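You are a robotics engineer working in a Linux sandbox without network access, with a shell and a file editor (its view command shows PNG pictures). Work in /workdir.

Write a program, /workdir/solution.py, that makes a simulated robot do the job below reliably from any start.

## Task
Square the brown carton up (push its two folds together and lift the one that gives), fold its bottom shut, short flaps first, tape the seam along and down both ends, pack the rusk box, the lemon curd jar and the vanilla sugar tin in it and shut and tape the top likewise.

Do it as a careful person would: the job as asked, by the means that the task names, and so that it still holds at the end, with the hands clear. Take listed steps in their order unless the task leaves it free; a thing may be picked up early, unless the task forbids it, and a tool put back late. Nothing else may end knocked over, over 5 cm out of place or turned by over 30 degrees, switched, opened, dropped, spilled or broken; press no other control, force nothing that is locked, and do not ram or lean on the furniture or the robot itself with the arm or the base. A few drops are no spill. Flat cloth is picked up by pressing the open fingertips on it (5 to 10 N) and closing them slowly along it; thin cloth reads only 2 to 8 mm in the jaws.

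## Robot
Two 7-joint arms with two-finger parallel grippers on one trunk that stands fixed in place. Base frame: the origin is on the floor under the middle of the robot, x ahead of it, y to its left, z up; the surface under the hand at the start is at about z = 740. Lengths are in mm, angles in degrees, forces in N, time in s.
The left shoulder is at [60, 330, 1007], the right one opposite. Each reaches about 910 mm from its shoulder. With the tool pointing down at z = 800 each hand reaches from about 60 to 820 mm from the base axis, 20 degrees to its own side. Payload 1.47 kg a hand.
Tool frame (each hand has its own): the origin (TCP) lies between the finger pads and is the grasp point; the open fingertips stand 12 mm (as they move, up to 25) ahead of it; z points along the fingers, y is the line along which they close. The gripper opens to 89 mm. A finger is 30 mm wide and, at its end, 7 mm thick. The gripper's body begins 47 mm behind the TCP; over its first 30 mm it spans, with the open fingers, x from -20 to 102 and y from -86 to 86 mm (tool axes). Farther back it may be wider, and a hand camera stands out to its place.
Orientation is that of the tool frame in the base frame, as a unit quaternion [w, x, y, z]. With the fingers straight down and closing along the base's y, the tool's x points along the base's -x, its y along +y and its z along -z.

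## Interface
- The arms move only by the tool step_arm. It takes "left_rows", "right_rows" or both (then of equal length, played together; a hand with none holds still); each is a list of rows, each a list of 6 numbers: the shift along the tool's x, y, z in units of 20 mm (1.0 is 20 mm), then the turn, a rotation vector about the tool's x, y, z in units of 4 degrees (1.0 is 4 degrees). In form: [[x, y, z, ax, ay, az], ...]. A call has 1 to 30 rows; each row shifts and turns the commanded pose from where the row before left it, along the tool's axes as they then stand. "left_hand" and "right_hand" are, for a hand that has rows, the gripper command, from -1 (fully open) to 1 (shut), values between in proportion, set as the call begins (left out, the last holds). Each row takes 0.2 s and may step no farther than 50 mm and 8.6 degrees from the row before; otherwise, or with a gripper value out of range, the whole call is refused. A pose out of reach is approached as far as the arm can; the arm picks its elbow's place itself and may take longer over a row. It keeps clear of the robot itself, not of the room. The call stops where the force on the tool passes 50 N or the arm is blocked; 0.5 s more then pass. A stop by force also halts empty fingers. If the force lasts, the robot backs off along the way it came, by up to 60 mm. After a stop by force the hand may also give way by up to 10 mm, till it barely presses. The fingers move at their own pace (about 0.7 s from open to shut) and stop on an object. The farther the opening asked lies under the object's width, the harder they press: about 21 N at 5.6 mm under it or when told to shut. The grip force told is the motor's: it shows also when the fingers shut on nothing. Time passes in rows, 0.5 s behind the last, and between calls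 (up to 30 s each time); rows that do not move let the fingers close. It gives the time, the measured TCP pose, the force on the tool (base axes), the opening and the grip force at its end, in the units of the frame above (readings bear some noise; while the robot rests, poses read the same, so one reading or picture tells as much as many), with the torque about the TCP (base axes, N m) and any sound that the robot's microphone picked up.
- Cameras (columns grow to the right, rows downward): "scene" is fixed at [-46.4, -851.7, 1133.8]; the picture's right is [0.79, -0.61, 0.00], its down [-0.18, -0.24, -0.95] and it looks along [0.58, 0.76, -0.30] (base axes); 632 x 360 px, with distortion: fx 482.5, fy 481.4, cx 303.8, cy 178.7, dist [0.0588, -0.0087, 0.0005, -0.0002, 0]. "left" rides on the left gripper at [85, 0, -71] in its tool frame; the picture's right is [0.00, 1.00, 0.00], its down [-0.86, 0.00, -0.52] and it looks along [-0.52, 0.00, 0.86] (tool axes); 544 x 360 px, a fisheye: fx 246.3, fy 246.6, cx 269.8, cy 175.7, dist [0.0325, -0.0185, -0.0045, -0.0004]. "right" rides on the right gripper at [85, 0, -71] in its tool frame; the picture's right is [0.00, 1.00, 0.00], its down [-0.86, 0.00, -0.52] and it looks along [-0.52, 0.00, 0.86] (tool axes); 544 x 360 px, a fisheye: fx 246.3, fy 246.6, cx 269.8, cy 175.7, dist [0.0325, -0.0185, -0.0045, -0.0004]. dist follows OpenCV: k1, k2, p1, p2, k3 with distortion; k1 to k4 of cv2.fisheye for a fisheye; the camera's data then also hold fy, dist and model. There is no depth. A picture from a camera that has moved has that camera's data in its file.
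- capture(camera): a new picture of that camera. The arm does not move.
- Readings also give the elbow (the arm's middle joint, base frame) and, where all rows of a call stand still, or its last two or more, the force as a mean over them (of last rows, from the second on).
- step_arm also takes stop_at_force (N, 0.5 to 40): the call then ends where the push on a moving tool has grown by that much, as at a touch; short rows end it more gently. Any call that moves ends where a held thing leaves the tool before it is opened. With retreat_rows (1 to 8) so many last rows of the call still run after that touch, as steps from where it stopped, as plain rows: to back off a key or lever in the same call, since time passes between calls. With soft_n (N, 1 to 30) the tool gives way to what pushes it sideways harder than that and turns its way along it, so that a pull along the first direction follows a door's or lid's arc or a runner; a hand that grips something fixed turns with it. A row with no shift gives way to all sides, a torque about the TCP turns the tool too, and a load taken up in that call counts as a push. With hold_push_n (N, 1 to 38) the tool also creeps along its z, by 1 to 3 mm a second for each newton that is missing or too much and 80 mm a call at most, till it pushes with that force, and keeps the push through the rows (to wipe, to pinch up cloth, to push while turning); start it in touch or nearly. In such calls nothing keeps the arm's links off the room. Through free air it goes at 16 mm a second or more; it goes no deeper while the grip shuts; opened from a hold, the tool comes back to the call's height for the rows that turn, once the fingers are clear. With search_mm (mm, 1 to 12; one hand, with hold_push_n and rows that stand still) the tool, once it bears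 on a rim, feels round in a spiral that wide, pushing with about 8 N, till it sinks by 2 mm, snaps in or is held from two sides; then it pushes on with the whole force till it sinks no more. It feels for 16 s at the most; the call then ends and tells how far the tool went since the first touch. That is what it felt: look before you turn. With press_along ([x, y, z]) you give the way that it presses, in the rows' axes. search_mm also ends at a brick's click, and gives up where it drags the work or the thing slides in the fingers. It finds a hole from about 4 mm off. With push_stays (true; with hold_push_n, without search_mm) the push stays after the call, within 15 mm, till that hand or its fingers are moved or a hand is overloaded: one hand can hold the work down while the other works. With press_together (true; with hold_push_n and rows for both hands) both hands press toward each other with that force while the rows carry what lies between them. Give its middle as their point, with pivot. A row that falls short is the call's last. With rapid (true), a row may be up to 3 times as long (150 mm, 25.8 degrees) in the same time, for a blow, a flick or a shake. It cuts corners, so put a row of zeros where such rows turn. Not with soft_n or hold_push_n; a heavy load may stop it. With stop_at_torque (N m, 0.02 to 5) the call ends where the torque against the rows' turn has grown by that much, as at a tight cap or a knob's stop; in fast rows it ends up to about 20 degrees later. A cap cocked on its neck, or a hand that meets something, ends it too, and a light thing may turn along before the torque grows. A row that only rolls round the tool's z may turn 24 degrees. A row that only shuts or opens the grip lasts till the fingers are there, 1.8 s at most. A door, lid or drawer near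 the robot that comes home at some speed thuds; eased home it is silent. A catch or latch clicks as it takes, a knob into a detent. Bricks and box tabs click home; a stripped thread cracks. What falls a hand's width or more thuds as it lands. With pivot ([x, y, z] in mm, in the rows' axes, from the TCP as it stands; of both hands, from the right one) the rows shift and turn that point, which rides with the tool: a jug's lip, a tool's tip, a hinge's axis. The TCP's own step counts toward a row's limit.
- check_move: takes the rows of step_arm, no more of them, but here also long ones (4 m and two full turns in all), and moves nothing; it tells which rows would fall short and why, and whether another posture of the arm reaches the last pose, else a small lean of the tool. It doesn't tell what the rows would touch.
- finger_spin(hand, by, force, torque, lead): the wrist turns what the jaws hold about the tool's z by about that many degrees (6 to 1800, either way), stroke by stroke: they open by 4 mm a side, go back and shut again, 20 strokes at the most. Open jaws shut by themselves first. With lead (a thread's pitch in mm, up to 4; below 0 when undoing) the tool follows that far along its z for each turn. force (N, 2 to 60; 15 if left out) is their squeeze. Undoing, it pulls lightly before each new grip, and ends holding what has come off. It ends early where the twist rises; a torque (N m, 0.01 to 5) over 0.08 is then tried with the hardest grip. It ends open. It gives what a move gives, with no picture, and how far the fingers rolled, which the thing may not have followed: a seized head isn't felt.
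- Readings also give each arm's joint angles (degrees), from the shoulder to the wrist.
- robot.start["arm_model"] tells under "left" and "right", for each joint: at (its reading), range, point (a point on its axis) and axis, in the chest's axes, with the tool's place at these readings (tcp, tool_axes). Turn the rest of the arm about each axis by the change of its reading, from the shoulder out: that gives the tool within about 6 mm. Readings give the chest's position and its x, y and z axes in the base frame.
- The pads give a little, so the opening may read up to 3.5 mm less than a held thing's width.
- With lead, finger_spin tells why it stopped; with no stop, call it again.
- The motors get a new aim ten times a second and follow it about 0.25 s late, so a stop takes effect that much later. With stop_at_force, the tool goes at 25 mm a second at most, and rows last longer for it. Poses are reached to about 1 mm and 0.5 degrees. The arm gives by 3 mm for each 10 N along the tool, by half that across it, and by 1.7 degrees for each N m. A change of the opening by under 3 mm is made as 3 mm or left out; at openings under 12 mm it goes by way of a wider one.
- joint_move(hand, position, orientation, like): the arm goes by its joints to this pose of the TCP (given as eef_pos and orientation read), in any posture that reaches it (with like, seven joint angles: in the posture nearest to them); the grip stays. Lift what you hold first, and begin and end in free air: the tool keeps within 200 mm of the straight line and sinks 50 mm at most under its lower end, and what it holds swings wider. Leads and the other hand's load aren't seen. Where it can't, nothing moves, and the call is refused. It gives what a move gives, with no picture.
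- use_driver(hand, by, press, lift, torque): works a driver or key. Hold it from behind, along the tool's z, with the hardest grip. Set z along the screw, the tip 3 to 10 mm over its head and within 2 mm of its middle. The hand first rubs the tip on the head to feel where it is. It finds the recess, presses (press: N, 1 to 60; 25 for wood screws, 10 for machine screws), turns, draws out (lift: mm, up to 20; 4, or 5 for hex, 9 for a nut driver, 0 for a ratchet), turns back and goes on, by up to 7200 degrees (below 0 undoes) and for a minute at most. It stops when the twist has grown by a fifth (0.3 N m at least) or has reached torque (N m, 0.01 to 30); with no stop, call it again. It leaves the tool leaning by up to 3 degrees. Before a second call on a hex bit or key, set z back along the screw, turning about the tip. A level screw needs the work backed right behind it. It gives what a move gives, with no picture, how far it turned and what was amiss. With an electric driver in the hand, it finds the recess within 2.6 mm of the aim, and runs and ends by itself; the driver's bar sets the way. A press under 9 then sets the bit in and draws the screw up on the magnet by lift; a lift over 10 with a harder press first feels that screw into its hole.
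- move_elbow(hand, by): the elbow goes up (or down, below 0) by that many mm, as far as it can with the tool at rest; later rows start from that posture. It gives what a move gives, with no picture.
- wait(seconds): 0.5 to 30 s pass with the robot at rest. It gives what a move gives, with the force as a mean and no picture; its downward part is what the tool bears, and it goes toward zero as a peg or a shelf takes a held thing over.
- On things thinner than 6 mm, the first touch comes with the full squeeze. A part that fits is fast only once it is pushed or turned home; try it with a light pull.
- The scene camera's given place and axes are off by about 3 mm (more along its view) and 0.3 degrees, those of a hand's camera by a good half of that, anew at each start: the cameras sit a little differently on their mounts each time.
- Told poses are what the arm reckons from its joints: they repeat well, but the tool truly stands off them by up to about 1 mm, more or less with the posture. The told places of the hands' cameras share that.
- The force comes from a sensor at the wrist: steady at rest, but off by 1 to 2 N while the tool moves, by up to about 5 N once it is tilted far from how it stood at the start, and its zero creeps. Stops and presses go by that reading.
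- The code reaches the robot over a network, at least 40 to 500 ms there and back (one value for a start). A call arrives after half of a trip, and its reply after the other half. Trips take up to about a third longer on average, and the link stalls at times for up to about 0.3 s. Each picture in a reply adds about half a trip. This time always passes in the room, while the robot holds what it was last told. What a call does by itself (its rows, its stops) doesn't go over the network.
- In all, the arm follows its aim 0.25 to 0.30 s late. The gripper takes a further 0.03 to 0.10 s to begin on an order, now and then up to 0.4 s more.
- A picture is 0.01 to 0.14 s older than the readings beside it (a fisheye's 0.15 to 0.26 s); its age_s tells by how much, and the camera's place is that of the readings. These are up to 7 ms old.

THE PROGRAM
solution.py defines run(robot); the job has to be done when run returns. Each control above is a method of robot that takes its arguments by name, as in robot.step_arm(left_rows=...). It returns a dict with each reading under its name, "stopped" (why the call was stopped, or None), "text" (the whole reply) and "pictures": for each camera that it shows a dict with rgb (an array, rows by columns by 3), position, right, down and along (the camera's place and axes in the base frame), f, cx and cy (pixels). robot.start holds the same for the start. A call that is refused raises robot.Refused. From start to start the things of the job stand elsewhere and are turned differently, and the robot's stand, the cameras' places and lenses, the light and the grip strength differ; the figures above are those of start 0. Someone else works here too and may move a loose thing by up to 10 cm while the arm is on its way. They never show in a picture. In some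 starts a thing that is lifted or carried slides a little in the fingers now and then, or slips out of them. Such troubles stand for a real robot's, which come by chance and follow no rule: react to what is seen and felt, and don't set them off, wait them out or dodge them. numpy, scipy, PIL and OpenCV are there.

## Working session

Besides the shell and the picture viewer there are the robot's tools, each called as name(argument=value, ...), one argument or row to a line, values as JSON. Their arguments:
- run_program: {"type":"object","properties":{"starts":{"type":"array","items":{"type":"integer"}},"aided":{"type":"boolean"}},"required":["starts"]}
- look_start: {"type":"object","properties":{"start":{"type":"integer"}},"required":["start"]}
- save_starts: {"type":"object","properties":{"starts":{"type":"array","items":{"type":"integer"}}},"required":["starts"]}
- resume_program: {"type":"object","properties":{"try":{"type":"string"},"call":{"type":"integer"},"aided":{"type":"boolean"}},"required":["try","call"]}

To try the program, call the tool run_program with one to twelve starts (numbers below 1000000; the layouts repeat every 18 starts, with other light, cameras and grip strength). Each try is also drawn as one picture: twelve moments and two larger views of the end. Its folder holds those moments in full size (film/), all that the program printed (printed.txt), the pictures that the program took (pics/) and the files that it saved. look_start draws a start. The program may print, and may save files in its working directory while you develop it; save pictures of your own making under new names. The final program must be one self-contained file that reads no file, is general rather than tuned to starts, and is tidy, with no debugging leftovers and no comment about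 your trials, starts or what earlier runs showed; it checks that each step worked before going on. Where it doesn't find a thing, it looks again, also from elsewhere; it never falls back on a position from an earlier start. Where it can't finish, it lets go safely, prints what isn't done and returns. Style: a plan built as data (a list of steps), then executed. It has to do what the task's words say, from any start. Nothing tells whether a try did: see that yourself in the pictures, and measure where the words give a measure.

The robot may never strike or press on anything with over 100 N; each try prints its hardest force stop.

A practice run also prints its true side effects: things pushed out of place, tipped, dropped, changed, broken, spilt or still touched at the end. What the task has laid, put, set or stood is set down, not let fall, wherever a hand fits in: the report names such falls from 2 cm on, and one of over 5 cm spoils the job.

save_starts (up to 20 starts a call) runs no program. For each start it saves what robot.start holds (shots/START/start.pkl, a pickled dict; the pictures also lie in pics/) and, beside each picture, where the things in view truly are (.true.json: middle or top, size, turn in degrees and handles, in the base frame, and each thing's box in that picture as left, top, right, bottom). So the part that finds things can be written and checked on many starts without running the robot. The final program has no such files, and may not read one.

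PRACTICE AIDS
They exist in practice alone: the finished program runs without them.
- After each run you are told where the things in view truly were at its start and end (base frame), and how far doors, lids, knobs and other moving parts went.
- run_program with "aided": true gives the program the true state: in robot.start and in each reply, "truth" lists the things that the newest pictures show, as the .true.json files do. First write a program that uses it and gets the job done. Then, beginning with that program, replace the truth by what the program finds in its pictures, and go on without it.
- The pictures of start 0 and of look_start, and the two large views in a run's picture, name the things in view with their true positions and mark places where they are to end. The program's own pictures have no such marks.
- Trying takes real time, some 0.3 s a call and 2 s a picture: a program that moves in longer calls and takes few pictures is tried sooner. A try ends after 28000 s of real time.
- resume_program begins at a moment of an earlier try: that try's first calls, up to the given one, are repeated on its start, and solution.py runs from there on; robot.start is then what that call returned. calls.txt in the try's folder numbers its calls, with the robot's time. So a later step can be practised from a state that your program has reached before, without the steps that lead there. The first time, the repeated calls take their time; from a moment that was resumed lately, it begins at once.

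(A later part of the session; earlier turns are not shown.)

run_program(
  starts=[2000,2001,2002,2003,2004,2005,2006,2007,2008,2009],
  aided=false,
)

```text
start 2000: the program ran to its end; ended at 1046 s after 439 calls; force stops 0; side effects: none; picture: runs/076_start2000/film.png
truly, at the start (base frame, mm): brown carton middle [417.0, -209.0, 742.0], turned -94.0 degrees; rusk box middle [420.0, 157.0, 770.0], turned 4.0 degrees; brown carton inside top [372.0, -206.0, 818.0], turned -94.0 degrees; lemon curd jar middle [411.0, 67.0, 772.0], turned 1.0 degrees; vanilla sugar tin middle [433.0, -23.0, 770.0], turned 1.0 degrees; brown carton back top flap middle [495.0, -365.0, 751.0], turned to 0.0 degrees (shut 90.0, open 0.0); brown carton back wall middle [406.0, -358.0, 751.0], turned to 178.0 degrees (shut 90.0, open 0.0); gift board middle [421.0, 67.0, 745.0], turned 1.0 degrees; brown carton back bottom flap middle [317.0, -352.0, 751.0], turned to 0.0 degrees (shut 90.0, open 0.0); red tape gun middle [440.0, -554.0, 769.0], turned -3.0 degrees; brown carton front top flap middle [505.0, -215.0, 742.0], turned to 0.0 degrees (shut 90.0, open 0.0); brown carton left top flap middle [504.0, -180.0, 748.0], turned to 0.0 degrees (shut 90.0, open 0.0); brown carton left wall middle [419.0, -174.0, 748.0], turned to 2.0 degrees (shut 90.0, open 0.0); brown carton front bottom flap middle [328.0, -202.0, 742.0], turned to 0.0 degrees (shut 90.0, open 0.0); brown carton left bottom flap middle [334.0, -168.0, 748.0], turned to 0.0 degrees (shut 90.0, open 0.0); carton leaflet middle [828.0, -35.0, 873.0], turned -94.0 degrees
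truly, at the end (base frame, mm): brown carton middle [504.0, -270.0, 792.0], turned -98.0 degrees; brown carton right top flap middle [420.0, -330.0, 839.0], turned to 89.9 degrees (shut 90.0, open 0.0); brown carton right wall middle [413.0, -367.0, 792.0], turned to 92.2 degrees (shut 90.0, open 0.0); red tape gun middle [437.0, -551.0, 769.0], turned -4.0 degrees; brown carton front top flap middle [466.0, -265.0, 843.0], turned to 90.1 degrees (shut 90.0, open 0.0); brown carton back top flap middle [391.0, -248.0, 843.0], turned to 90.3 degrees (shut 90.0, open 0.0); brown carton back wall middle [353.0, -243.0, 792.0], turned to 87.8 degrees (shut 90.0, open 0.0); brown carton left top flap middle [437.0, -183.0, 839.0], turned to 89.9 degrees (shut 90.0, open 0.0); brown carton left wall middle [444.0, -146.0, 792.0], turned to 92.2 degrees (shut 90.0, open 0.0)
truly, parts that move: brown carton back top flap turns from 90 (shut) to 0 (open) degrees: 0 at the start, -94 to 90.5 on the way, 90.3 at the end; brown carton back wall turns from 90 (shut) to 0 (open) degrees: 178 at the start, 45 to 178 on the way, 87.8 at the end; brown carton back bottom flap turns from 90 (shut) to 0 (open) degrees: 0 at the start, 0 to 90.3 on the way, 90 at the end; brown carton front top flap turns from 90 (shut) to 0 (open) degrees: 0 at the start, -95.2 to 90.3 on the way, 90.1 at the end; brown carton left top flap turns from 90 (shut) to 0 (open) degrees: 0 at the start, 0 to 96 on the way, 89.9 at the end; brown carton left wall turns from 90 (shut) to 0 (open) degrees: 2 at the start, 2 to 135 on the way, 92.2 at the end; brown carton front bottom flap turns from 90 (shut) to 0 (open) degrees: 0 at the start, 0 to 90.7 on the way, 90 at the end; brown carton left bottom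 flap turns from 90 (shut) to 0 (open) degrees: 0 at the start, 0 to 129.4 on the way, 89.7 at the end
Could not pack the lemon curd jar: the fingers missed the lemon curd jar.
The carton is packed, shut and taped.

start 2001: the program ran to its end; ended at 1016 s after 407 calls; force stops 0; side effects: none; picture: runs/076_start2001/film.png
truly, at the start (base frame, mm): brown carton middle [421.0, -54.0, 742.0], turned -94.0 degrees; rusk box middle [457.0, 310.0, 770.0], turned -50.0 degrees; brown carton inside top [376.0, -51.0, 818.0], turned -94.0 degrees; lemon curd jar middle [379.0, 264.0, 772.0], turned -53.0 degrees; vanilla sugar tin middle [319.0, 193.0, 770.0], turned -53.0 degrees; gift board middle [385.0, 256.0, 745.0], turned -53.0 degrees; brown carton left wall middle [423.0, -19.0, 748.0], turned to 2.0 degrees (shut 90.0, open 0.0); brown carton left bottom flap middle [338.0, -13.0, 748.0], turned to 0.0 degrees (shut 90.0, open 0.0); brown carton front bottom flap middle [332.0, -48.0, 742.0], turned to 0.0 degrees (shut 90.0, open 0.0); brown carton left top flap middle [508.0, -25.0, 748.0], turned to 0.0 degrees (shut 90.0, open 0.0); brown carton front top flap middle [509.0, -60.0, 742.0], turned to 0.0 degrees (shut 90.0, open 0.0); brown carton back wall middle [411.0, -204.0, 751.0], turned to 178.0 degrees (shut 90.0, open 0.0); brown carton back bottom flap middle [322.0, -198.0, 751.0], turned to 0.0 degrees (shut 90.0, open 0.0); carton leaflet middle [736.0, 146.0, 873.0], turned -97.0 degrees; brown carton back top flap middle [499.0, -209.0, 751.0], turned to 0.0 degrees (shut 90.0, open 0.0)
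truly, at the end (base frame, mm): brown carton middle [511.0, -182.0, 792.0], turned -96.0 degrees; red tape gun middle [414.0, -453.0, 769.0], turned 15.0 degrees; brown carton right top flap middle [429.0, -244.0, 839.0], turned to 90.0 degrees (shut 90.0, open 0.0); brown carton right wall middle [423.0, -282.0, 792.0], turned to 92.2 degrees (shut 90.0, open 0.0); checked napkin middle [525.0, -694.0, 758.0], its own corners [[562.0, -661.0, 741.0], [621.0, -752.0, 741.0], [537.0, -791.0, 741.0], [395.0, -585.0, 741.0]], 28% lying open; gift board middle [385.0, 256.0, 745.0], turned -53.0 degrees; brown carton front top flap middle [473.0, -178.0, 843.0], turned to 90.2 degrees (shut 90.0, open 0.0); brown carton back top flap middle [397.0, -164.0, 843.0], turned to 90.3 degrees (shut 90.0, open 0.0); brown carton back wall middle [359.0, -159.0, 792.0], turned to 87.8 degrees (shut 90.0, open 0.0); brown carton left top flap middle [442.0, -97.0, 839.0], turned to 89.9 degrees (shut 90.0, open 0.0)
truly, parts that move: brown carton left wall turns from 90 (shut) to 0 (open) degrees: 2 at the start, 2 to 135 on the way, 92.2 at the end; brown carton left bottom flap turns from 90 (shut) to 0 (open) degrees: 0 at the start, 0 to 130.9 on the way, 89.7 at the end; brown carton front bottom flap turns from 90 (shut) to 0 (open) degrees: 0 at the start, 0 to 90.8 on the way, 90 at the end; brown carton left top flap turns from 90 (shut) to 0 (open) degrees: 0 at the start, 0 to 96 on the way, 89.9 at the end; brown carton front top flap turns from 90 (shut) to 0 (open) degrees: 0 at the start, -96.3 to 90.3 on the way, 90.2 at the end; brown carton back wall turns from 90 (shut) to 0 (open) degrees: 178 at the start, 45 to 178 on the way, 87.8 at the end; brown carton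 back bottom flap turns from 90 (shut) to 0 (open) degrees: 0 at the start, 0 to 90.3 on the way, 90 at the end; brown carton back top flap turns from 90 (shut) to 0 (open) degrees: 0 at the start, -95 to 90.5 on the way, 90.3 at the end
The carton is packed, shut and taped.

start 2002: the program ran to its end; ended at 1212 s after 456 calls; force stops 0; side effects: none; picture: runs/076_start2002/film.png
truly, at the start (base frame, mm): brown carton middle [508.0, -181.0, 742.0], turned -66.0 degrees; rusk box middle [490.0, 55.0, 770.0], turned 127.0 degrees; brown carton inside top [467.0, -199.0, 818.0], turned -66.0 degrees; lemon curd jar middle [571.0, 96.0, 772.0], turned 124.0 degrees; vanilla sugar tin middle [635.0, 163.0, 770.0], turned 124.0 degrees; gift board middle [565.0, 105.0, 745.0], turned 124.0 degrees; brown carton left bottom flap middle [416.0, -183.0, 748.0], turned to 0.0 degrees (shut 90.0, open 0.0); brown carton front bottom flap middle [427.0, -217.0, 742.0], turned to 0.0 degrees (shut 90.0, open 0.0); brown carton left wall middle [494.0, -149.0, 748.0], turned to 2.0 degrees (shut 90.0, open 0.0); brown carton left top flap middle [572.0, -115.0, 748.0], turned to 0.0 degrees (shut 90.0, open 0.0); brown carton back bottom flap middle [487.0, -354.0, 751.0], turned to 0.0 degrees (shut 90.0, open 0.0); brown carton front top flap middle [590.0, -146.0, 742.0], turned to 0.0 degrees (shut 90.0, open 0.0); brown carton back wall middle [568.0, -319.0, 751.0], turned to 178.0 degrees (shut 90.0, open 0.0); brown carton right bottom flap middle [504.0, -385.0, 744.0], turned to -0.0 degrees (shut 90.0, open 0.0); brown carton back top flap middle [649.0, -283.0, 751.0], turned to 0.0 degrees (shut 90.0, open 0.0); carton leaflet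 middle [919.0, -12.0, 873.0], turned -107.0 degrees
truly, at the end (base frame, mm): brown carton middle [507.0, -185.0, 792.0], turned -96.0 degrees; brown carton right top flap middle [424.0, -247.0, 839.0], turned to 90.0 degrees (shut 90.0, open 0.0); brown carton right wall middle [419.0, -285.0, 792.0], turned to 92.3 degrees (shut 90.0, open 0.0); red tape gun middle [572.0, -605.0, 769.0], turned 20.0 degrees; brown carton front top flap middle [469.0, -181.0, 843.0], turned to 90.1 degrees (shut 90.0, open 0.0); brown carton back top flap middle [393.0, -166.0, 843.0], turned to 90.3 degrees (shut 90.0, open 0.0); brown carton back wall middle [355.0, -162.0, 792.0], turned to 87.8 degrees (shut 90.0, open 0.0); brown carton left top flap middle [437.0, -100.0, 839.0], turned to 90.0 degrees (shut 90.0, open 0.0)
truly, parts that move: brown carton left bottom flap turns from 90 (shut) to 0 (open) degrees: 0 at the start, 0 to 128.1 on the way, 89.7 at the end; brown carton front bottom flap turns from 90 (shut) to 0 (open) degrees: 0 at the start, 0 to 90.7 on the way, 90 at the end; brown carton left wall turns from 90 (shut) to 0 (open) degrees: 2 at the start, 2 to 135 on the way, 92.2 at the end; brown carton left top flap turns from 90 (shut) to 0 (open) degrees: 0 at the start, 0 to 97.8 on the way, 90 at the end; brown carton back bottom flap turns from 90 (shut) to 0 (open) degrees: 0 at the start, 0 to 90.3 on the way, 90 at the end; brown carton front top flap turns from 90 (shut) to 0 (open) degrees: 0 at the start, -95 to 90.3 on the way, 90.1 at the end; brown carton back wall turns from 90 (shut) to 0 (open) degrees: 178 at the start, 45 to 178 on the way, 87.8 at the end; brown carton right bottom flap turns from 90 (shut) to 0 (open) degrees: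 -0 at the start, -0 to 133.9 on the way, 89.7 at the end
Could not pack the lemon curd jar: the fingers missed the lemon curd jar.
The carton is packed, shut and taped.

start 2003: the program ran to its end; ended at 1059 s after 414 calls; force stops 0; side effects: none; picture: runs/076_start2003/film.png
truly, at the start (base frame, mm): brown carton middle [516.0, -166.0, 742.0], turned -79.0 degrees; rusk box middle [466.0, 81.0, 770.0], turned 164.0 degrees; brown carton inside top [473.0, -175.0, 818.0], turned -79.0 degrees; lemon curd jar middle [504.0, 163.0, 772.0], turned 161.0 degrees; vanilla sugar tin middle [515.0, 254.0, 770.0], turned 161.0 degrees; gift board middle [495.0, 166.0, 745.0], turned 161.0 degrees; brown carton left bottom flap middle [426.0, -148.0, 748.0], turned to 0.0 degrees (shut 90.0, open 0.0); brown carton front bottom flap middle [429.0, -183.0, 742.0], turned to 0.0 degrees (shut 90.0, open 0.0); brown carton left wall middle [510.0, -132.0, 748.0], turned to 2.0 degrees (shut 90.0, open 0.0); brown carton back bottom flap middle [458.0, -330.0, 751.0], turned to 0.0 degrees (shut 90.0, open 0.0); brown carton back wall middle [545.0, -313.0, 751.0], turned to 178.0 degrees (shut 90.0, open 0.0); brown carton left top flap middle [593.0, -116.0, 748.0], turned to 0.0 degrees (shut 90.0, open 0.0); carton leaflet middle [787.0, 82.0, 873.0], turned -74.0 degrees; brown carton front top flap middle [604.0, -149.0, 742.0], turned to 0.0 degrees (shut 90.0, open 0.0); brown carton back top flap middle [632.0, -297.0, 751.0], turned to 0.0 degrees (shut 90.0, open 0.0); red tape gun middle [439.0, -541.0, 769.0], turned 8.0 degrees
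truly, at the end (base frame, mm): brown carton middle [513.0, -179.0, 792.0], turned -95.0 degrees; red tape gun middle [435.0, -540.0, 769.0], turned 9.0 degrees; brown carton right top flap middle [431.0, -242.0, 839.0], turned to 89.9 degrees (shut 90.0, open 0.0); brown carton right wall middle [426.0, -280.0, 792.0], turned to 92.2 degrees (shut 90.0, open 0.0); brown carton front top flap middle [475.0, -175.0, 843.0], turned to 90.2 degrees (shut 90.0, open 0.0); brown carton back top flap middle [399.0, -162.0, 843.0], turned to 90.3 degrees (shut 90.0, open 0.0); brown carton back wall middle [361.0, -158.0, 792.0], turned to 87.8 degrees (shut 90.0, open 0.0); checked napkin middle [575.0, -794.0, 758.0], its own corners [[612.0, -761.0, 741.0], [671.0, -852.0, 741.0], [587.0, -891.0, 741.0], [445.0, -685.0, 741.0]], 28% lying open; gift board middle [495.0, 166.0, 745.0], turned 161.0 degrees
truly, parts that move: brown carton left bottom flap turns from 90 (shut) to 0 (open) degrees: 0 at the start, 0 to 130.8 on the way, 89.7 at the end; brown carton front bottom flap turns from 90 (shut) to 0 (open) degrees: 0 at the start, 0 to 90.6 on the way, 90 at the end; brown carton left wall turns from 90 (shut) to 0 (open) degrees: 2 at the start, 2 to 135 on the way, 92.2 at the end; brown carton back bottom flap turns from 90 (shut) to 0 (open) degrees: 0 at the start, 0 to 90.3 on the way, 90 at the end; brown carton back wall turns from 90 (shut) to 0 (open) degrees: 178 at the start, 45 to 178 on the way, 87.8 at the end; brown carton left top flap turns from 90 (shut) to 0 (open) degrees: 0 at the start, 0 to 96.3 on the way, 89.9 at the end; brown carton front top flap turns from 90 (shut) to 0 (open) degrees: 0 at the start, -94.7 to 90.3 on the way, 90.2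 at the end; brown carton back top flap turns from 90 (shut) to 0 (open) degrees: 0 at the start, -95.3 to 90.5 on the way, 90.3 at the end
The carton is packed, shut and taped.

start 2004: the program ran to its end; ended at 983 s after 394 calls; force stops 0; side effects: none; picture: runs/076_start2004/film.png
truly, at the start (base frame, mm): brown carton middle [435.0, -2.0, 742.0], turned -81.0 degrees; rusk box middle [429.0, 245.0, 770.0], turned 96.0 degrees; brown carton inside top [391.0, -9.0, 818.0], turned -81.0 degrees; lemon curd jar middle [519.0, 239.0, 772.0], turned 93.0 degrees; vanilla sugar tin middle [608.0, 263.0, 770.0], turned 93.0 degrees; brown carton back wall middle [458.0, -150.0, 751.0], turned to 178.0 degrees (shut 90.0, open 0.0); brown carton left wall middle [430.0, 33.0, 748.0], turned to 2.0 degrees (shut 90.0, open 0.0); brown carton back top flap middle [546.0, -137.0, 751.0], turned to 0.0 degrees (shut 90.0, open 0.0); brown carton front top flap middle [523.0, 12.0, 742.0], turned to 0.0 degrees (shut 90.0, open 0.0); brown carton left top flap middle [514.0, 46.0, 748.0], turned to 0.0 degrees (shut 90.0, open 0.0); brown carton back bottom flap middle [370.0, -163.0, 751.0], turned to 0.0 degrees (shut 90.0, open 0.0); brown carton front bottom flap middle [347.0, -15.0, 742.0], turned to 0.0 degrees (shut 90.0, open 0.0); brown carton left bottom flap middle [346.0, 20.0, 748.0], turned to 0.0 degrees (shut 90.0, open 0.0); gift board middle [519.0, 249.0, 745.0], turned 93.0 degrees; carton leaflet middle [819.0, 148.0, 873.0], turned -103.0 degrees; red tape gun middle [462.0, -427.0, 769.0], turned 17.0 degrees
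truly, at the end (base frame, mm): brown carton middle [361.0, -168.0, 866.0], turned -104.0 degrees; rusk box middle [429.0, 245.0, 770.0], turned 96.0 degrees; brown carton inside top [436.0, -187.0, 911.0], turned -104.0 degrees; lemon curd jar middle [519.0, 239.0, 772.0], turned 93.0 degrees; vanilla sugar tin middle [608.0, 263.0, 770.0], turned 93.0 degrees; brown carton right wall middle [410.0, -295.0, 866.0], turned to 90.1 degrees (shut 90.0, open 0.0); brown carton right bottom flap middle [418.0, -258.0, 915.0], turned to 87.3 degrees (shut 90.0, open 0.0); brown carton right top flap middle [409.0, -295.0, 782.0], turned to -0.0 degrees (shut 90.0, open 0.0); brown carton back bottom flap middle [481.0, -197.0, 941.0], turned to 51.5 degrees (shut 90.0, open 0.0); brown carton front bottom flap middle [391.0, -176.0, 940.0], turned to 52.6 degrees (shut 90.0, open 0.0); brown carton back wall middle [511.0, -204.0, 866.0], turned to 89.9 degrees (shut 90.0, open 0.0); checked napkin middle [575.0, -695.0, 758.0], its own corners [[612.0, -661.0, 741.0], [671.0, -752.0, 741.0], [587.0, -791.0, 741.0], [440.0, -587.0, 741.0]], 28% lying open; gift board middle [519.0, 249.0, 745.0], turned 93.0 degrees; brown carton back top flap middle [510.0, -204.0, 778.0], turned to 1.2 degrees (shut 90.0, open 0.0); brown carton left bottom flap middle [453.0, -115.0, 914.0], turned to 88.1 degrees (shut 90.0, open 0.0); brown carton front top flap middle [362.0, -169.0, 778.0], turned to 1.1 degrees (shut 90.0, open 0.0)
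truly, parts that move: brown carton back wall turns from 90 (shut) to 0 (open) degrees: 178 at the start, 45 to 178 on the way, 89.9 at the end; brown carton left wall turns from 90 (shut) to 0 (open) degrees: 2 at the start, 2 to 135 on the way, 90.1 at the end; brown carton back top flap turns from 90 (shut) to 0 (open) degrees: 0 at the start, -0.1 to 5.4 on the way, 1.2 at the end; brown carton front top flap turns from 90 (shut) to 0 (open) degrees: 0 at the start, -3.9 to 1.1 on the way, 1.1 at the end; brown carton left top flap turns from 90 (shut) to 0 (open) degrees: 0 at the start, 0 to 0 on the way, 0 at the end; brown carton back bottom flap turns from 90 (shut) to 0 (open) degrees: 0 at the start, -0.2 to 90.3 on the way, 51.5 at the end; brown carton front bottom flap turns from 90 (shut) to 0 (open) degrees: 0 at the start, 0 to 90.5 on the way, 52.6 at the end; brown carton left bottom flap turns from 90 (shut) to 0 (open) degrees: 0 at the start, 0 to 150.1 on the way, 88.1 at the end
Could not tape the bottom seam and both ends: the right hand lost what it held.
Could not have the tape gun at hand: the tape gun does not come to lie right.
Could not have the tape gun at hand: the right hand lost what it held.
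Could not have the tape gun at hand: the right hand lost what it held.
Could not have the tape gun at hand: the right hand lost what it held.
Could not have the tape gun at hand: the right hand fell short by 196 mm and 0 degrees.
Not done: have the tape gun at hand; fold the long bottom flaps; tape the bottom seam and both ends; put the tape gun down; have the tape gun out of the way; check the tape on the bottom; lay the carton on its side; stand the carton on its bottom; spread the long top flaps; pack the rusk box; pack the lemon curd jar; pack the vanilla sugar tin; raise the long top flaps; fold the short top flaps; have the tape gun at hand; fold the long top flaps; tape the top seam and both ends; put the tape gun down; have the tape gun out of the way; check the tape on the top; put the tape gun back; take the hands clear.

start 2005: the program ran to its end; ended at 979 s after 411 calls; force stops 0; side effects: none; picture: runs/076_start2005/film.png
truly, at the start (base frame, mm): brown carton middle [426.0, -73.0, 742.0], turned -110.0 degrees; rusk box middle [342.0, 162.0, 770.0], turned 156.0 degrees; brown carton inside top [384.0, -57.0, 818.0], turned -110.0 degrees; lemon curd jar middle [392.0, 238.0, 772.0], turned 153.0 degrees; vanilla sugar tin middle [415.0, 327.0, 770.0], turned 153.0 degrees; brown carton left wall middle [438.0, -40.0, 748.0], turned to 2.0 degrees (shut 90.0, open 0.0); brown carton left top flap middle [518.0, -69.0, 748.0], turned to 0.0 degrees (shut 90.0, open 0.0); brown carton front top flap middle [509.0, -103.0, 742.0], turned to 0.0 degrees (shut 90.0, open 0.0); brown carton left bottom flap middle [359.0, -10.0, 748.0], turned to 0.0 degrees (shut 90.0, open 0.0); brown carton back wall middle [374.0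, -213.0, 751.0], turned to 178.0 degrees (shut 90.0, open 0.0); brown carton front bottom flap middle [343.0, -42.0, 742.0], turned to 0.0 degrees (shut 90.0, open 0.0); brown carton back top flap middle [458.0, -244.0, 751.0], turned to 0.0 degrees (shut 90.0, open 0.0); brown carton back bottom flap middle [291.0, -182.0, 751.0], turned to 0.0 degrees (shut 90.0, open 0.0); gift board middle [383.0, 242.0, 745.0], turned 153.0 degrees; red tape gun middle [424.0, -430.0, 769.0], turned -1.0 degrees; carton leaflet middle [762.0, 159.0, 873.0], turned -89.0 degrees
truly, at the end (base frame, mm): brown carton middle [507.0, -181.0, 792.0], turned -96.0 degrees; red tape gun middle [420.0, -429.0, 769.0], turned -1.0 degrees; brown carton right top flap middle [425.0, -243.0, 839.0], turned to 90.0 degrees (shut 90.0, open 0.0); brown carton right wall middle [419.0, -281.0, 792.0], turned to 92.2 degrees (shut 90.0, open 0.0); checked napkin middle [525.0, -694.0, 758.0], its own corners [[562.0, -661.0, 741.0], [621.0, -752.0, 741.0], [537.0, -791.0, 741.0], [395.0, -585.0, 741.0]], 28% lying open; brown carton front top flap middle [469.0, -177.0, 843.0], turned to 90.1 degrees (shut 90.0, open 0.0); gift board middle [383.0, 242.0, 745.0], turned 153.0 degrees; brown carton back top flap middle [393.0, -163.0, 843.0], turned to 90.3 degrees (shut 90.0, open 0.0); brown carton back wall middle [355.0, -159.0, 792.0], turned to 87.8 degrees (shut 90.0, open 0.0); brown carton left top flap middle [437.0, -96.0, 839.0], turned to 90.0 degrees (shut 90.0, open 0.0)
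truly, parts that move: brown carton left wall turns from 90 (shut) to 0 (open) degrees: 2 at the start, 2 to 135 on the way, 92.2 at the end; brown carton left top flap turns from 90 (shut) to 0 (open) degrees: 0 at the start, 0 to 96.9 on the way, 90 at the end; brown carton front top flap turns from 90 (shut) to 0 (open) degrees: 0 at the start, -95.8 to 90.3 on the way, 90.1 at the end; brown carton left bottom flap turns from 90 (shut) to 0 (open) degrees: 0 at the start, 0 to 127.7 on the way, 89.7 at the end; brown carton back wall turns from 90 (shut) to 0 (open) degrees: 178 at the start, 45 to 178 on the way, 87.8 at the end; brown carton front bottom flap turns from 90 (shut) to 0 (open) degrees: 0 at the start, 0 to 90.6 on the way, 90 at the end; brown carton back top flap turns from 90 (shut) to 0 (open) degrees: 0 at the start, -94.4 to 90.5 on the way, 90.3 at the end; brown carton back bottom flap turns from 90 (shut) to 0 (open) degrees: 0 at the start, 0 to 90.3 on the way, 90 at the end
The carton is packed, shut and taped.

start 2006: the program ran to its end; ended at 1161 s after 415 calls; force stops 0; side effects: none; picture: runs/076_start2006/film.png
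truly, at the start (base frame, mm): brown carton middle [498.0, -124.0, 742.0], turned -121.0 degrees; rusk box middle [620.0, 194.0, 770.0], turned -90.0 degrees; brown carton inside top [460.0, -100.0, 818.0], turned -121.0 degrees; lemon curd jar middle [531.0, 210.0, 772.0], turned -93.0 degrees; vanilla sugar tin middle [440.0, 195.0, 770.0], turned -93.0 degrees; brown carton front bottom flap middle [422.0, -77.0, 742.0], turned to 0.0 degrees (shut 90.0, open 0.0); brown carton left wall middle [516.0, -94.0, 748.0], turned to 2.0 degrees (shut 90.0, open 0.0); brown carton left bottom flap middle [444.0, -49.0, 748.0], turned to 0.0 degrees (shut 90.0, open 0.0); brown carton back wall middle [420.0, -252.0, 751.0], turned to 178.0 degrees (shut 90.0, open 0.0); brown carton back bottom flap middle [344.0, -205.0, 751.0], turned to 0.0 degrees (shut 90.0, open 0.0); brown carton front top flap middle [574.0, -170.0, 742.0], turned to 0.0 degrees (shut 90.0, open 0.0); brown carton left top flap middle [589.0, -138.0, 748.0], turned to 0.0 degrees (shut 90.0, open 0.0); brown carton back top flap middle [496.0, -298.0, 751.0], turned to 0.0 degrees (shut 90.0, open 0.0); gift board middle [530.0, 200.0, 745.0], turned -93.0 degrees; red tape gun middle [538.0, -469.0, 769.0], turned 8.0 degrees
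truly, at the end (base frame, mm): brown carton middle [501.0, -177.0, 792.0], turned -95.0 degrees; red tape gun middle [536.0, -468.0, 769.0], turned 9.0 degrees; brown carton right top flap middle [420.0, -241.0, 839.0], turned to 89.9 degrees (shut 90.0, open 0.0); brown carton right wall middle [415.0, -279.0, 792.0], turned to 92.2 degrees (shut 90.0, open 0.0); brown carton front top flap middle [463.0, -174.0, 843.0], turned to 90.2 degrees (shut 90.0, open 0.0); brown carton back top flap middle [387.0, -161.0, 843.0], turned to 90.3 degrees (shut 90.0, open 0.0); brown carton back wall middle [349.0, -158.0, 792.0], turned to 87.8 degrees (shut 90.0, open 0.0); checked napkin middle [625.0, -744.0, 758.0], its own corners [[662.0, -711.0, 741.0], [721.0, -802.0, 741.0], [637.0, -841.0, 741.0], [495.0, -635.0, 741.0]], 28% lying open; gift board middle [530.0, 200.0, 745.0], turned -93.0 degrees
truly, parts that move: brown carton front bottom flap turns from 90 (shut) to 0 (open) degrees: 0 at the start, 0 to 90.6 on the way, 90 at the end; brown carton left wall turns from 90 (shut) to 0 (open) degrees: 2 at the start, 2 to 135 on the way, 92.2 at the end; brown carton left bottom flap turns from 90 (shut) to 0 (open) degrees: 0 at the start, 0 to 132.7 on the way, 89.7 at the end; brown carton back wall turns from 90 (shut) to 0 (open) degrees: 178 at the start, 45 to 178 on the way, 87.8 at the end; brown carton back bottom flap turns from 90 (shut) to 0 (open) degrees: 0 at the start, -0.5 to 90.3 on the way, 90 at the end; brown carton front top flap turns from 90 (shut) to 0 (open) degrees: 0 at the start, -95.2 to 90.3 on the way, 90.2 at the end; brown carton left top flap turns from 90 (shut) to 0 (open) degrees: 0 at the start, 0 to 96.6 on the way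, 89.9 at the end; brown carton back top flap turns from 90 (shut) to 0 (open) degrees: 0 at the start, -96.3 to 90.5 on the way, 90.3 at the end
The carton is packed, shut and taped.

start 2007: the program ran to its end; ended at 1075 s after 421 calls; force stops 0; side effects: none; picture: runs/076_start2007/film.png
truly, at the start (base frame, mm): brown carton middle [382.0, -175.0, 742.0], turned -83.0 degrees; rusk box middle [475.0, 64.0, 770.0], turned -84.0 degrees; brown carton inside top [338.0, -181.0, 818.0], turned -83.0 degrees; lemon curd jar middle [384.0, 69.0, 772.0], turned -87.0 degrees; vanilla sugar tin middle [296.0, 45.0, 770.0], turned -87.0 degrees; gift board middle [385.0, 59.0, 745.0], turned -87.0 degrees; brown carton back top flap middle [490.0, -313.0, 751.0], turned to 0.0 degrees (shut 90.0, open 0.0); brown carton back wall middle [402.0, -324.0, 751.0], turned to 178.0 degrees (shut 90.0, open 0.0); brown carton left top flap middle [462.0, -130.0, 748.0], turned to 0.0 degrees (shut 90.0, open 0.0); red tape gun middle [380.0, -574.0, 769.0], turned 11.0 degrees; brown carton left wall middle [378.0, -140.0, 748.0], turned to 2.0 degrees (shut 90.0, open 0.0); carton leaflet middle [733.0, -15.0, 873.0], turned -73.0 degrees; brown carton back bottom flap middle [314.0, -335.0, 751.0], turned to 0.0 degrees (shut 90.0, open 0.0); brown carton front top flap middle [470.0, -164.0, 742.0], turned to 0.0 degrees (shut 90.0, open 0.0); brown carton left bottom flap middle [294.0, -151.0, 748.0], turned to 0.0 degrees (shut 90.0, open 0.0); brown carton front bottom flap middle [294.0, -187.0, 742.0], turned to 0.0 degrees (shut 90.0, open 0.0)
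truly, at the end (base frame, mm): brown carton middle [509.0, -220.0, 792.0], turned -96.0 degrees; red tape gun middle [379.0, -574.0, 769.0], turned 12.0 degrees; brown carton right top flap middle [427.0, -283.0, 839.0], turned to 90.0 degrees (shut 90.0, open 0.0); brown carton right wall middle [422.0, -320.0, 792.0], turned to 92.2 degrees (shut 90.0, open 0.0); brown carton front top flap middle [471.0, -216.0, 843.0], turned to 90.2 degrees (shut 90.0, open 0.0); brown carton back top flap middle [395.0, -202.0, 843.0], turned to 90.3 degrees (shut 90.0, open 0.0); brown carton back wall middle [357.0, -198.0, 792.0], turned to 87.8 degrees (shut 90.0, open 0.0); brown carton left top flap middle [439.0, -136.0, 839.0], turned to 90.0 degrees (shut 90.0, open 0.0)
truly, parts that move: brown carton back top flap turns from 90 (shut) to 0 (open) degrees: 0 at the start, -95.4 to 90.4 on the way, 90.3 at the end; brown carton back wall turns from 90 (shut) to 0 (open) degrees: 178 at the start, 45 to 178 on the way, 87.8 at the end; brown carton left top flap turns from 90 (shut) to 0 (open) degrees: 0 at the start, 0 to 95.8 on the way, 90 at the end; brown carton left wall turns from 90 (shut) to 0 (open) degrees: 2 at the start, 2 to 135 on the way, 92.2 at the end; brown carton back bottom flap turns from 90 (shut) to 0 (open) degrees: 0 at the start, -1 to 90.3 on the way, 90 at the end; brown carton front top flap turns from 90 (shut) to 0 (open) degrees: 0 at the start, -94.8 to 90.3 on the way, 90.2 at the end; brown carton left bottom flap turns from 90 (shut) to 0 (open) degrees: 0 at the start, 0 to 121.3 on the way, 89.7 at the end; brown carton front bottom flap turns from 90 (shut) to 0 (open) degrees: 0 at the start, 0 to 90.7 on the way, 90 at the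 end
The carton is packed, shut and taped.

start 2008: the program ran to its end; ended at 1063 s after 446 calls; force stops 0; side effects: none; picture: runs/076_start2008/film.png
truly, at the start (base frame, mm): brown carton middle [459.0, -179.0, 742.0], turned -95.0 degrees; rusk box middle [599.0, 102.0, 770.0], turned -80.0 degrees; brown carton inside top [415.0, -175.0, 818.0], turned -95.0 degrees; lemon curd jar middle [508.0, 101.0, 772.0], turned -83.0 degrees; vanilla sugar tin middle [421.0, 70.0, 770.0], turned -83.0 degrees; brown carton back top flap middle [534.0, -337.0, 751.0], turned to 0.0 degrees (shut 90.0, open 0.0); brown carton front top flap middle [548.0, -187.0, 742.0], turned to 0.0 degrees (shut 90.0, open 0.0); brown carton back wall middle [446.0, -329.0, 751.0], turned to 178.0 degrees (shut 90.0, open 0.0); brown carton left top flap middle [547.0, -152.0, 748.0], turned to 0.0 degrees (shut 90.0, open 0.0); gift board middle [510.0, 91.0, 745.0], turned -83.0 degrees; brown carton left wall middle [462.0, -144.0, 748.0], turned to 2.0 degrees (shut 90.0, open 0.0); brown carton back bottom flap middle [357.0, -321.0, 751.0], turned to 0.0 degrees (shut 90.0, open 0.0); brown carton front bottom flap middle [371.0, -171.0, 742.0], turned to 0.0 degrees (shut 90.0, open 0.0); brown carton left bottom flap middle [378.0, -137.0, 748.0], turned to 0.0 degrees (shut 90.0, open 0.0); red tape gun middle [418.0, -563.0, 769.0], turned 0.0 degrees; carton leaflet middle [813.0, 23.0, 873.0], turned -93.0 degrees
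truly, at the end (base frame, mm): brown carton middle [508.0, -177.0, 792.0], turned -95.0 degrees; red tape gun middle [420.0, -561.0, 769.0], turned 0.0 degrees; brown carton right top flap middle [427.0, -241.0, 839.0], turned to 90.0 degrees (shut 90.0, open 0.0); brown carton right wall middle [422.0, -279.0, 792.0], turned to 92.2 degrees (shut 90.0, open 0.0); brown carton front top flap middle [470.0, -173.0, 843.0], turned to 90.2 degrees (shut 90.0, open 0.0); brown carton back top flap middle [394.0, -161.0, 843.0], turned to 90.3 degrees (shut 90.0, open 0.0); brown carton back wall middle [356.0, -157.0, 792.0], turned to 87.8 degrees (shut 90.0, open 0.0)
truly, parts that move: brown carton back top flap turns from 90 (shut) to 0 (open) degrees: 0 at the start, -95.4 to 90.5 on the way, 90.3 at the end; brown carton front top flap turns from 90 (shut) to 0 (open) degrees: 0 at the start, -96.3 to 90.3 on the way, 90.2 at the end; brown carton back wall turns from 90 (shut) to 0 (open) degrees: 178 at the start, 45 to 178 on the way, 87.8 at the end; brown carton left top flap turns from 90 (shut) to 0 (open) degrees: 0 at the start, 0 to 96.7 on the way, 90 at the end; brown carton left wall turns from 90 (shut) to 0 (open) degrees: 2 at the start, 2 to 135 on the way, 92.2 at the end; brown carton back bottom flap turns from 90 (shut) to 0 (open) degrees: 0 at the start, 0 to 90.3 on the way, 90 at the end; brown carton front bottom flap turns from 90 (shut) to 0 (open) degrees: 0 at the start, 0 to 90.7 on the way, 90 at the end; brown carton left bottom flap turns from 90 (shut) to 0 (open) degrees: 0 at the start, 0 to 131.8 on the way, 89.7 at the end
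Could not put the tape gun down: the right hand lost what it held.
The carton is packed, shut and taped.

start 2009: the program ran to its end; ended at 1355 s after 544 calls; force stops 0; side effects: none; picture: runs/076_start2009/film.png
truly, at the start (base frame, mm): brown carton middle [381.0, -183.0, 742.0], turned -78.0 degrees; rusk box middle [307.0, 106.0, 770.0], turned 75.0 degrees; brown carton inside top [338.0, -193.0, 818.0], turned -78.0 degrees; lemon curd jar middle [389.0, 68.0, 772.0], turned 72.0 degrees; vanilla sugar tin middle [481.0, 60.0, 770.0], turned 72.0 degrees; gift board middle [392.0, 78.0, 745.0], turned 72.0 degrees; brown carton back wall middle [413.0, -330.0, 751.0], turned to 178.0 degrees (shut 90.0, open 0.0); brown carton back top flap middle [500.0, -311.0, 751.0], turned to 0.0 degrees (shut 90.0, open 0.0); brown carton back bottom flap middle [326.0, -349.0, 751.0], turned to 0.0 degrees (shut 90.0, open 0.0); brown carton left top flap middle [457.0, -131.0, 748.0], turned to 0.0 degrees (shut 90.0, open 0.0); carton leaflet middle [730.0, 53.0, 873.0], turned -99.0 degrees; brown carton left wall middle [374.0, -149.0, 748.0], turned to 2.0 degrees (shut 90.0, open 0.0); brown carton front top flap middle [468.0, -165.0, 742.0], turned to 0.0 degrees (shut 90.0, open 0.0); brown carton front bottom flap middle [294.0, -202.0, 742.0], turned to 0.0 degrees (shut 90.0, open 0.0); brown carton left bottom flap middle [291.0, -167.0, 748.0], turned to 0.0 degrees (shut 90.0, open 0.0); red tape gun middle [421.0, -554.0, 769.0], turned 19.0 degrees
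truly, at the end (base frame, mm): brown carton middle [507.0, -183.0, 792.0], turned -96.0 degrees; red tape gun middle [419.0, -555.0, 769.0], turned 19.0 degrees; brown carton right top flap middle [423.0, -248.0, 839.0], turned to 90.0 degrees (shut 90.0, open 0.0); brown carton right wall middle [418.0, -286.0, 792.0], turned to 90.3 degrees (shut 90.0, open 0.0); brown carton front top flap middle [469.0, -179.0, 843.0], turned to 90.3 degrees (shut 90.0, open 0.0); brown carton back top flap middle [393.0, -170.0, 843.0], turned to 90.3 degrees (shut 90.0, open 0.0); brown carton back wall middle [355.0, -165.0, 792.0], turned to 89.7 degrees (shut 90.0, open 0.0); brown carton left top flap middle [439.0, -101.0, 839.0], turned to 90.0 degrees (shut 90.0, open 0.0)
truly, parts that move: brown carton back wall turns from 90 (shut) to 0 (open) degrees: 178 at the start, 45 to 178 on the way, 89.7 at the end; brown carton back top flap turns from 90 (shut) to 0 (open) degrees: 0 at the start, -94.5 to 90.6 on the way, 90.3 at the end; brown carton back bottom flap turns from 90 (shut) to 0 (open) degrees: 0 at the start, 0 to 90.3 on the way, 90 at the end; brown carton left top flap turns from 90 (shut) to 0 (open) degrees: 0 at the start, 0 to 95.5 on the way, 90 at the end; brown carton left wall turns from 90 (shut) to 0 (open) degrees: 2 at the start, 2 to 135 on the way, 90.3 at the end; brown carton front top flap turns from 90 (shut) to 0 (open) degrees: 0 at the start, -95.4 to 90.3 on the way, 90.3 at the end; brown carton front bottom flap turns from 90 (shut) to 0 (open) degrees: 0 at the start, 0 to 90.6 on the way, 90 at the end; brown carton left bottom flap turns from 90 (shut) to 0 (open) degrees: 0 at the start, 0 to 133.6 on the way, 89.7 at the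 end
Could not tape the bottom seam and both ends: the tape gun is not at hand.
Could not tape the top seam and both ends: the right hand lost what it held.
The carton is packed, shut and taped.
```

```bash
cd /workdir; cmp keep/job_076.py solution.py && echo same
python tapes.py 076; ls runs/076_start2004/pics | grep png | tr '\n' ' '
```

```text
same
000_left.png 000_right.png 000_scene.png 004_left.png 007_left.png 009_left.png 014_left.png 019_right.png 022_right.png 027_right.png 032_right.png 043_right.png 056_right.png 092_right.png 095_right.png 111_right.png 115_right.png 127_right.png 131_right.png 151_right.png 155_right.png 162_right.png 167_right.png 169_right.png 177_right.png 180_right.png 183_right.png 186_right.png 195_right.png 198_right.png 202_right.png 211_right.png 214_right.png 219_right.png 233_right.png 236_right.png 241_right.png 255_right.png 258_right.png 263_right.png 277_right.png 280_right.png 285_right.png 302_right.png 305_right.png 309_right.png 324_right.png 327_right.png 331_right.png 341_right.png 344_right.png 347_right.png 350_right.png 356_right.png 366_right.png 369_right.png 372_right.png 376_right.png 381_right.png 395_right.png 398_right.png 402_right.png 416_right.png 419_right.png 423_right.png 427_right.png 430_right.png 434_right.png 437_right.png 441_right.png 444_right.png 
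```

View /workdir/tmp/v.png

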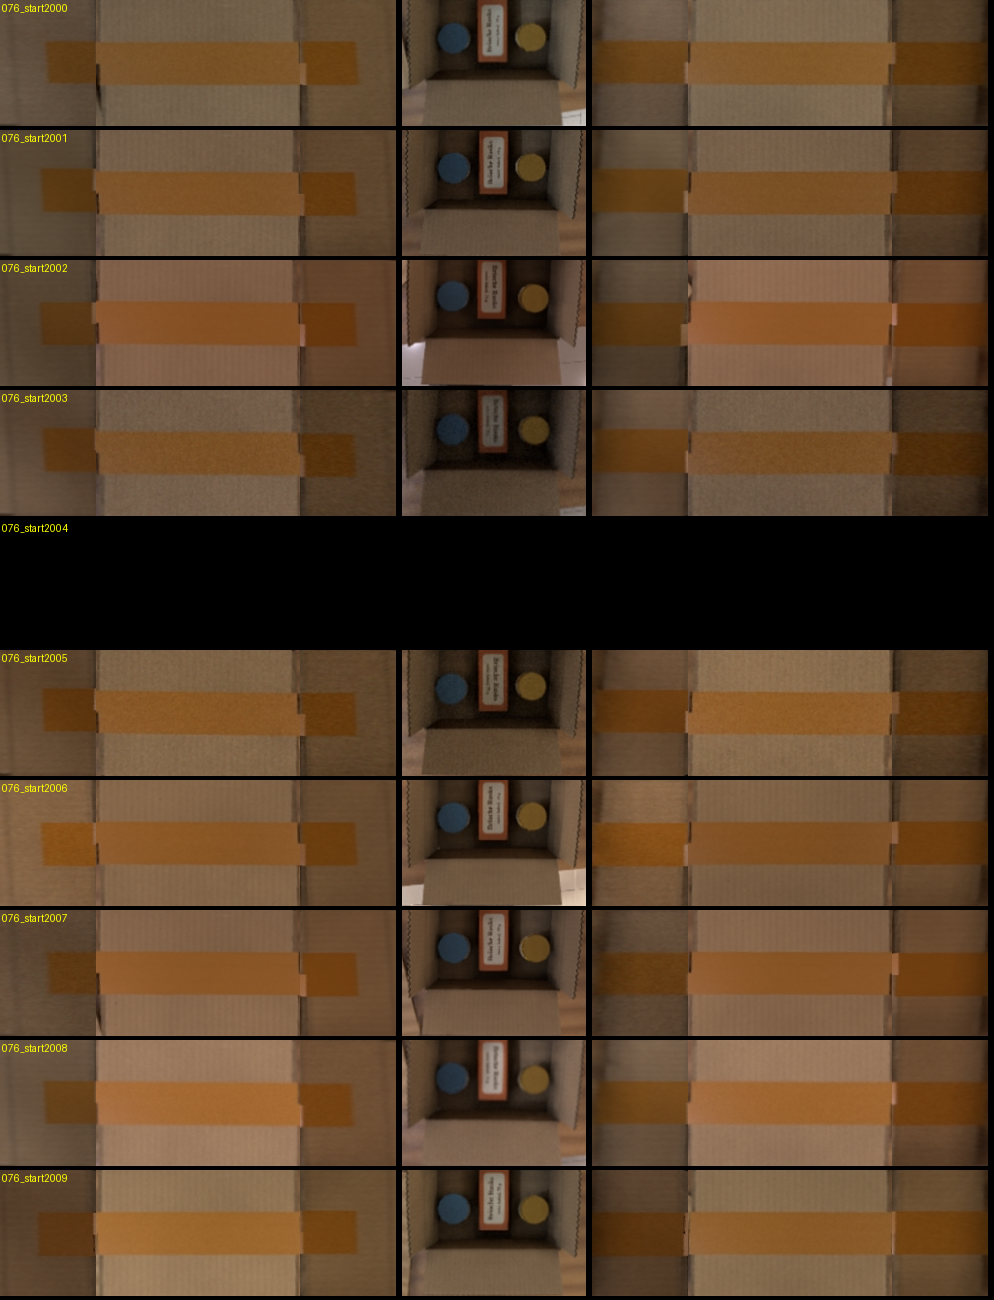

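View /workdir/runs/076_start2004/film.png

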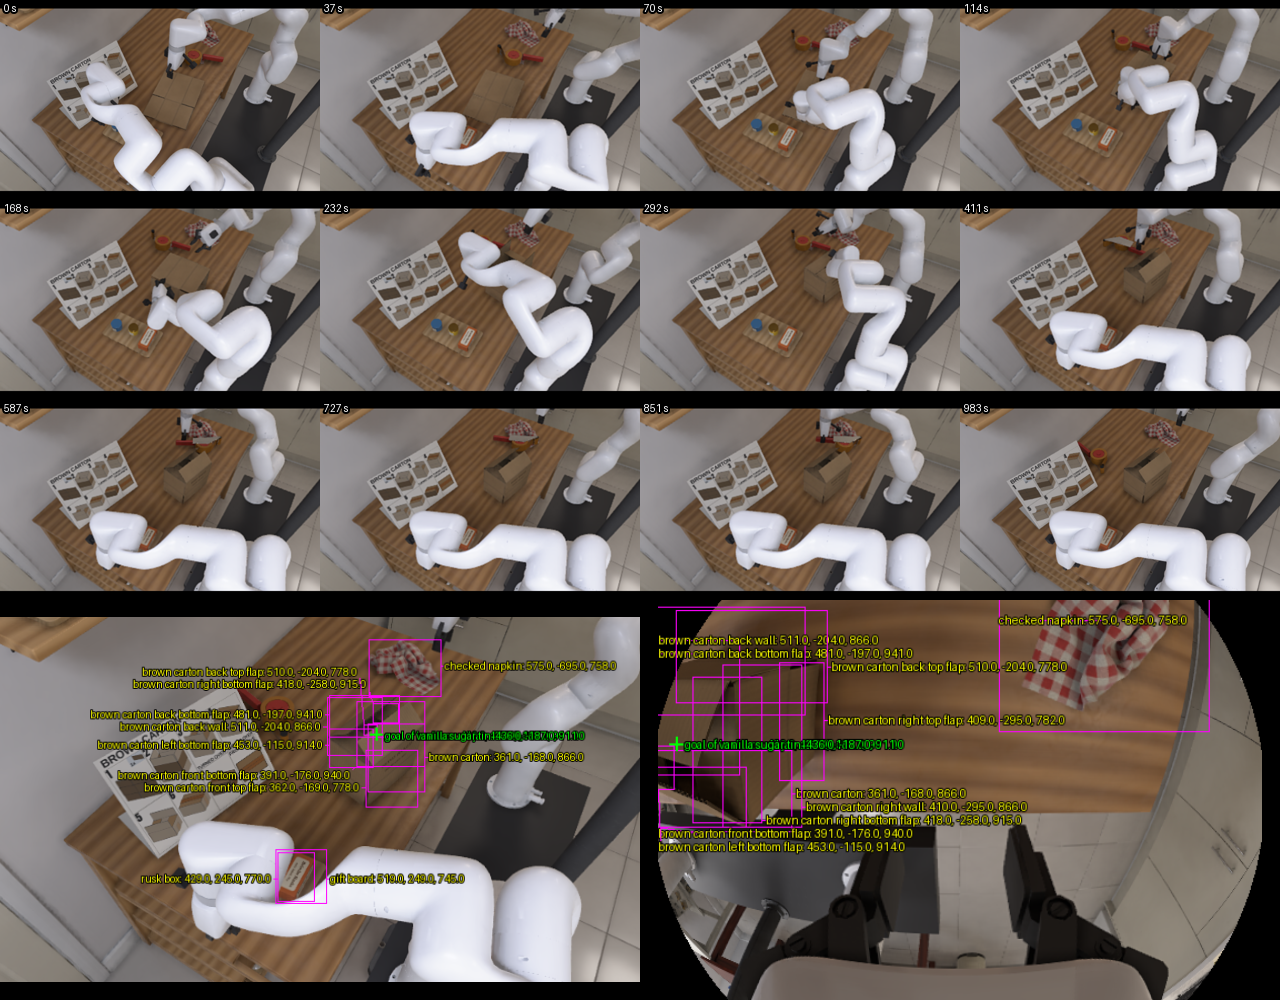

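```bash
cd /workdir; cat > tmp/pp.py <<'E'
import sys
from PIL import Image,ImageDraw
def pp(run,ns,cols=4,w=408):
    h=w*360//544;o=Image.new('RGB',(w*cols,h*((len(ns)+cols-1)//cols)))
    for k,n in enumerate(ns):
        n=n if '_' in str(n) else f'{int(n):03d}_right'
        im=Image.open(f'/workdir/runs/{run}/pics/{n}.png').convert('RGB').resize((w,h));ImageDraw.Draw(im).text((4,4),n,fill='yellow');o.paste(im,(k%cols*w,k//cols*h))
    o.save('/workdir/tmp/v.png')
pp(sys.argv[1],sys.argv[2:])
E
python tmp/pp.py 076_start2004 180 186 198 202 214 219 236 241 258 280 327 344 369 398 419 444
```

```text
(no output)
```

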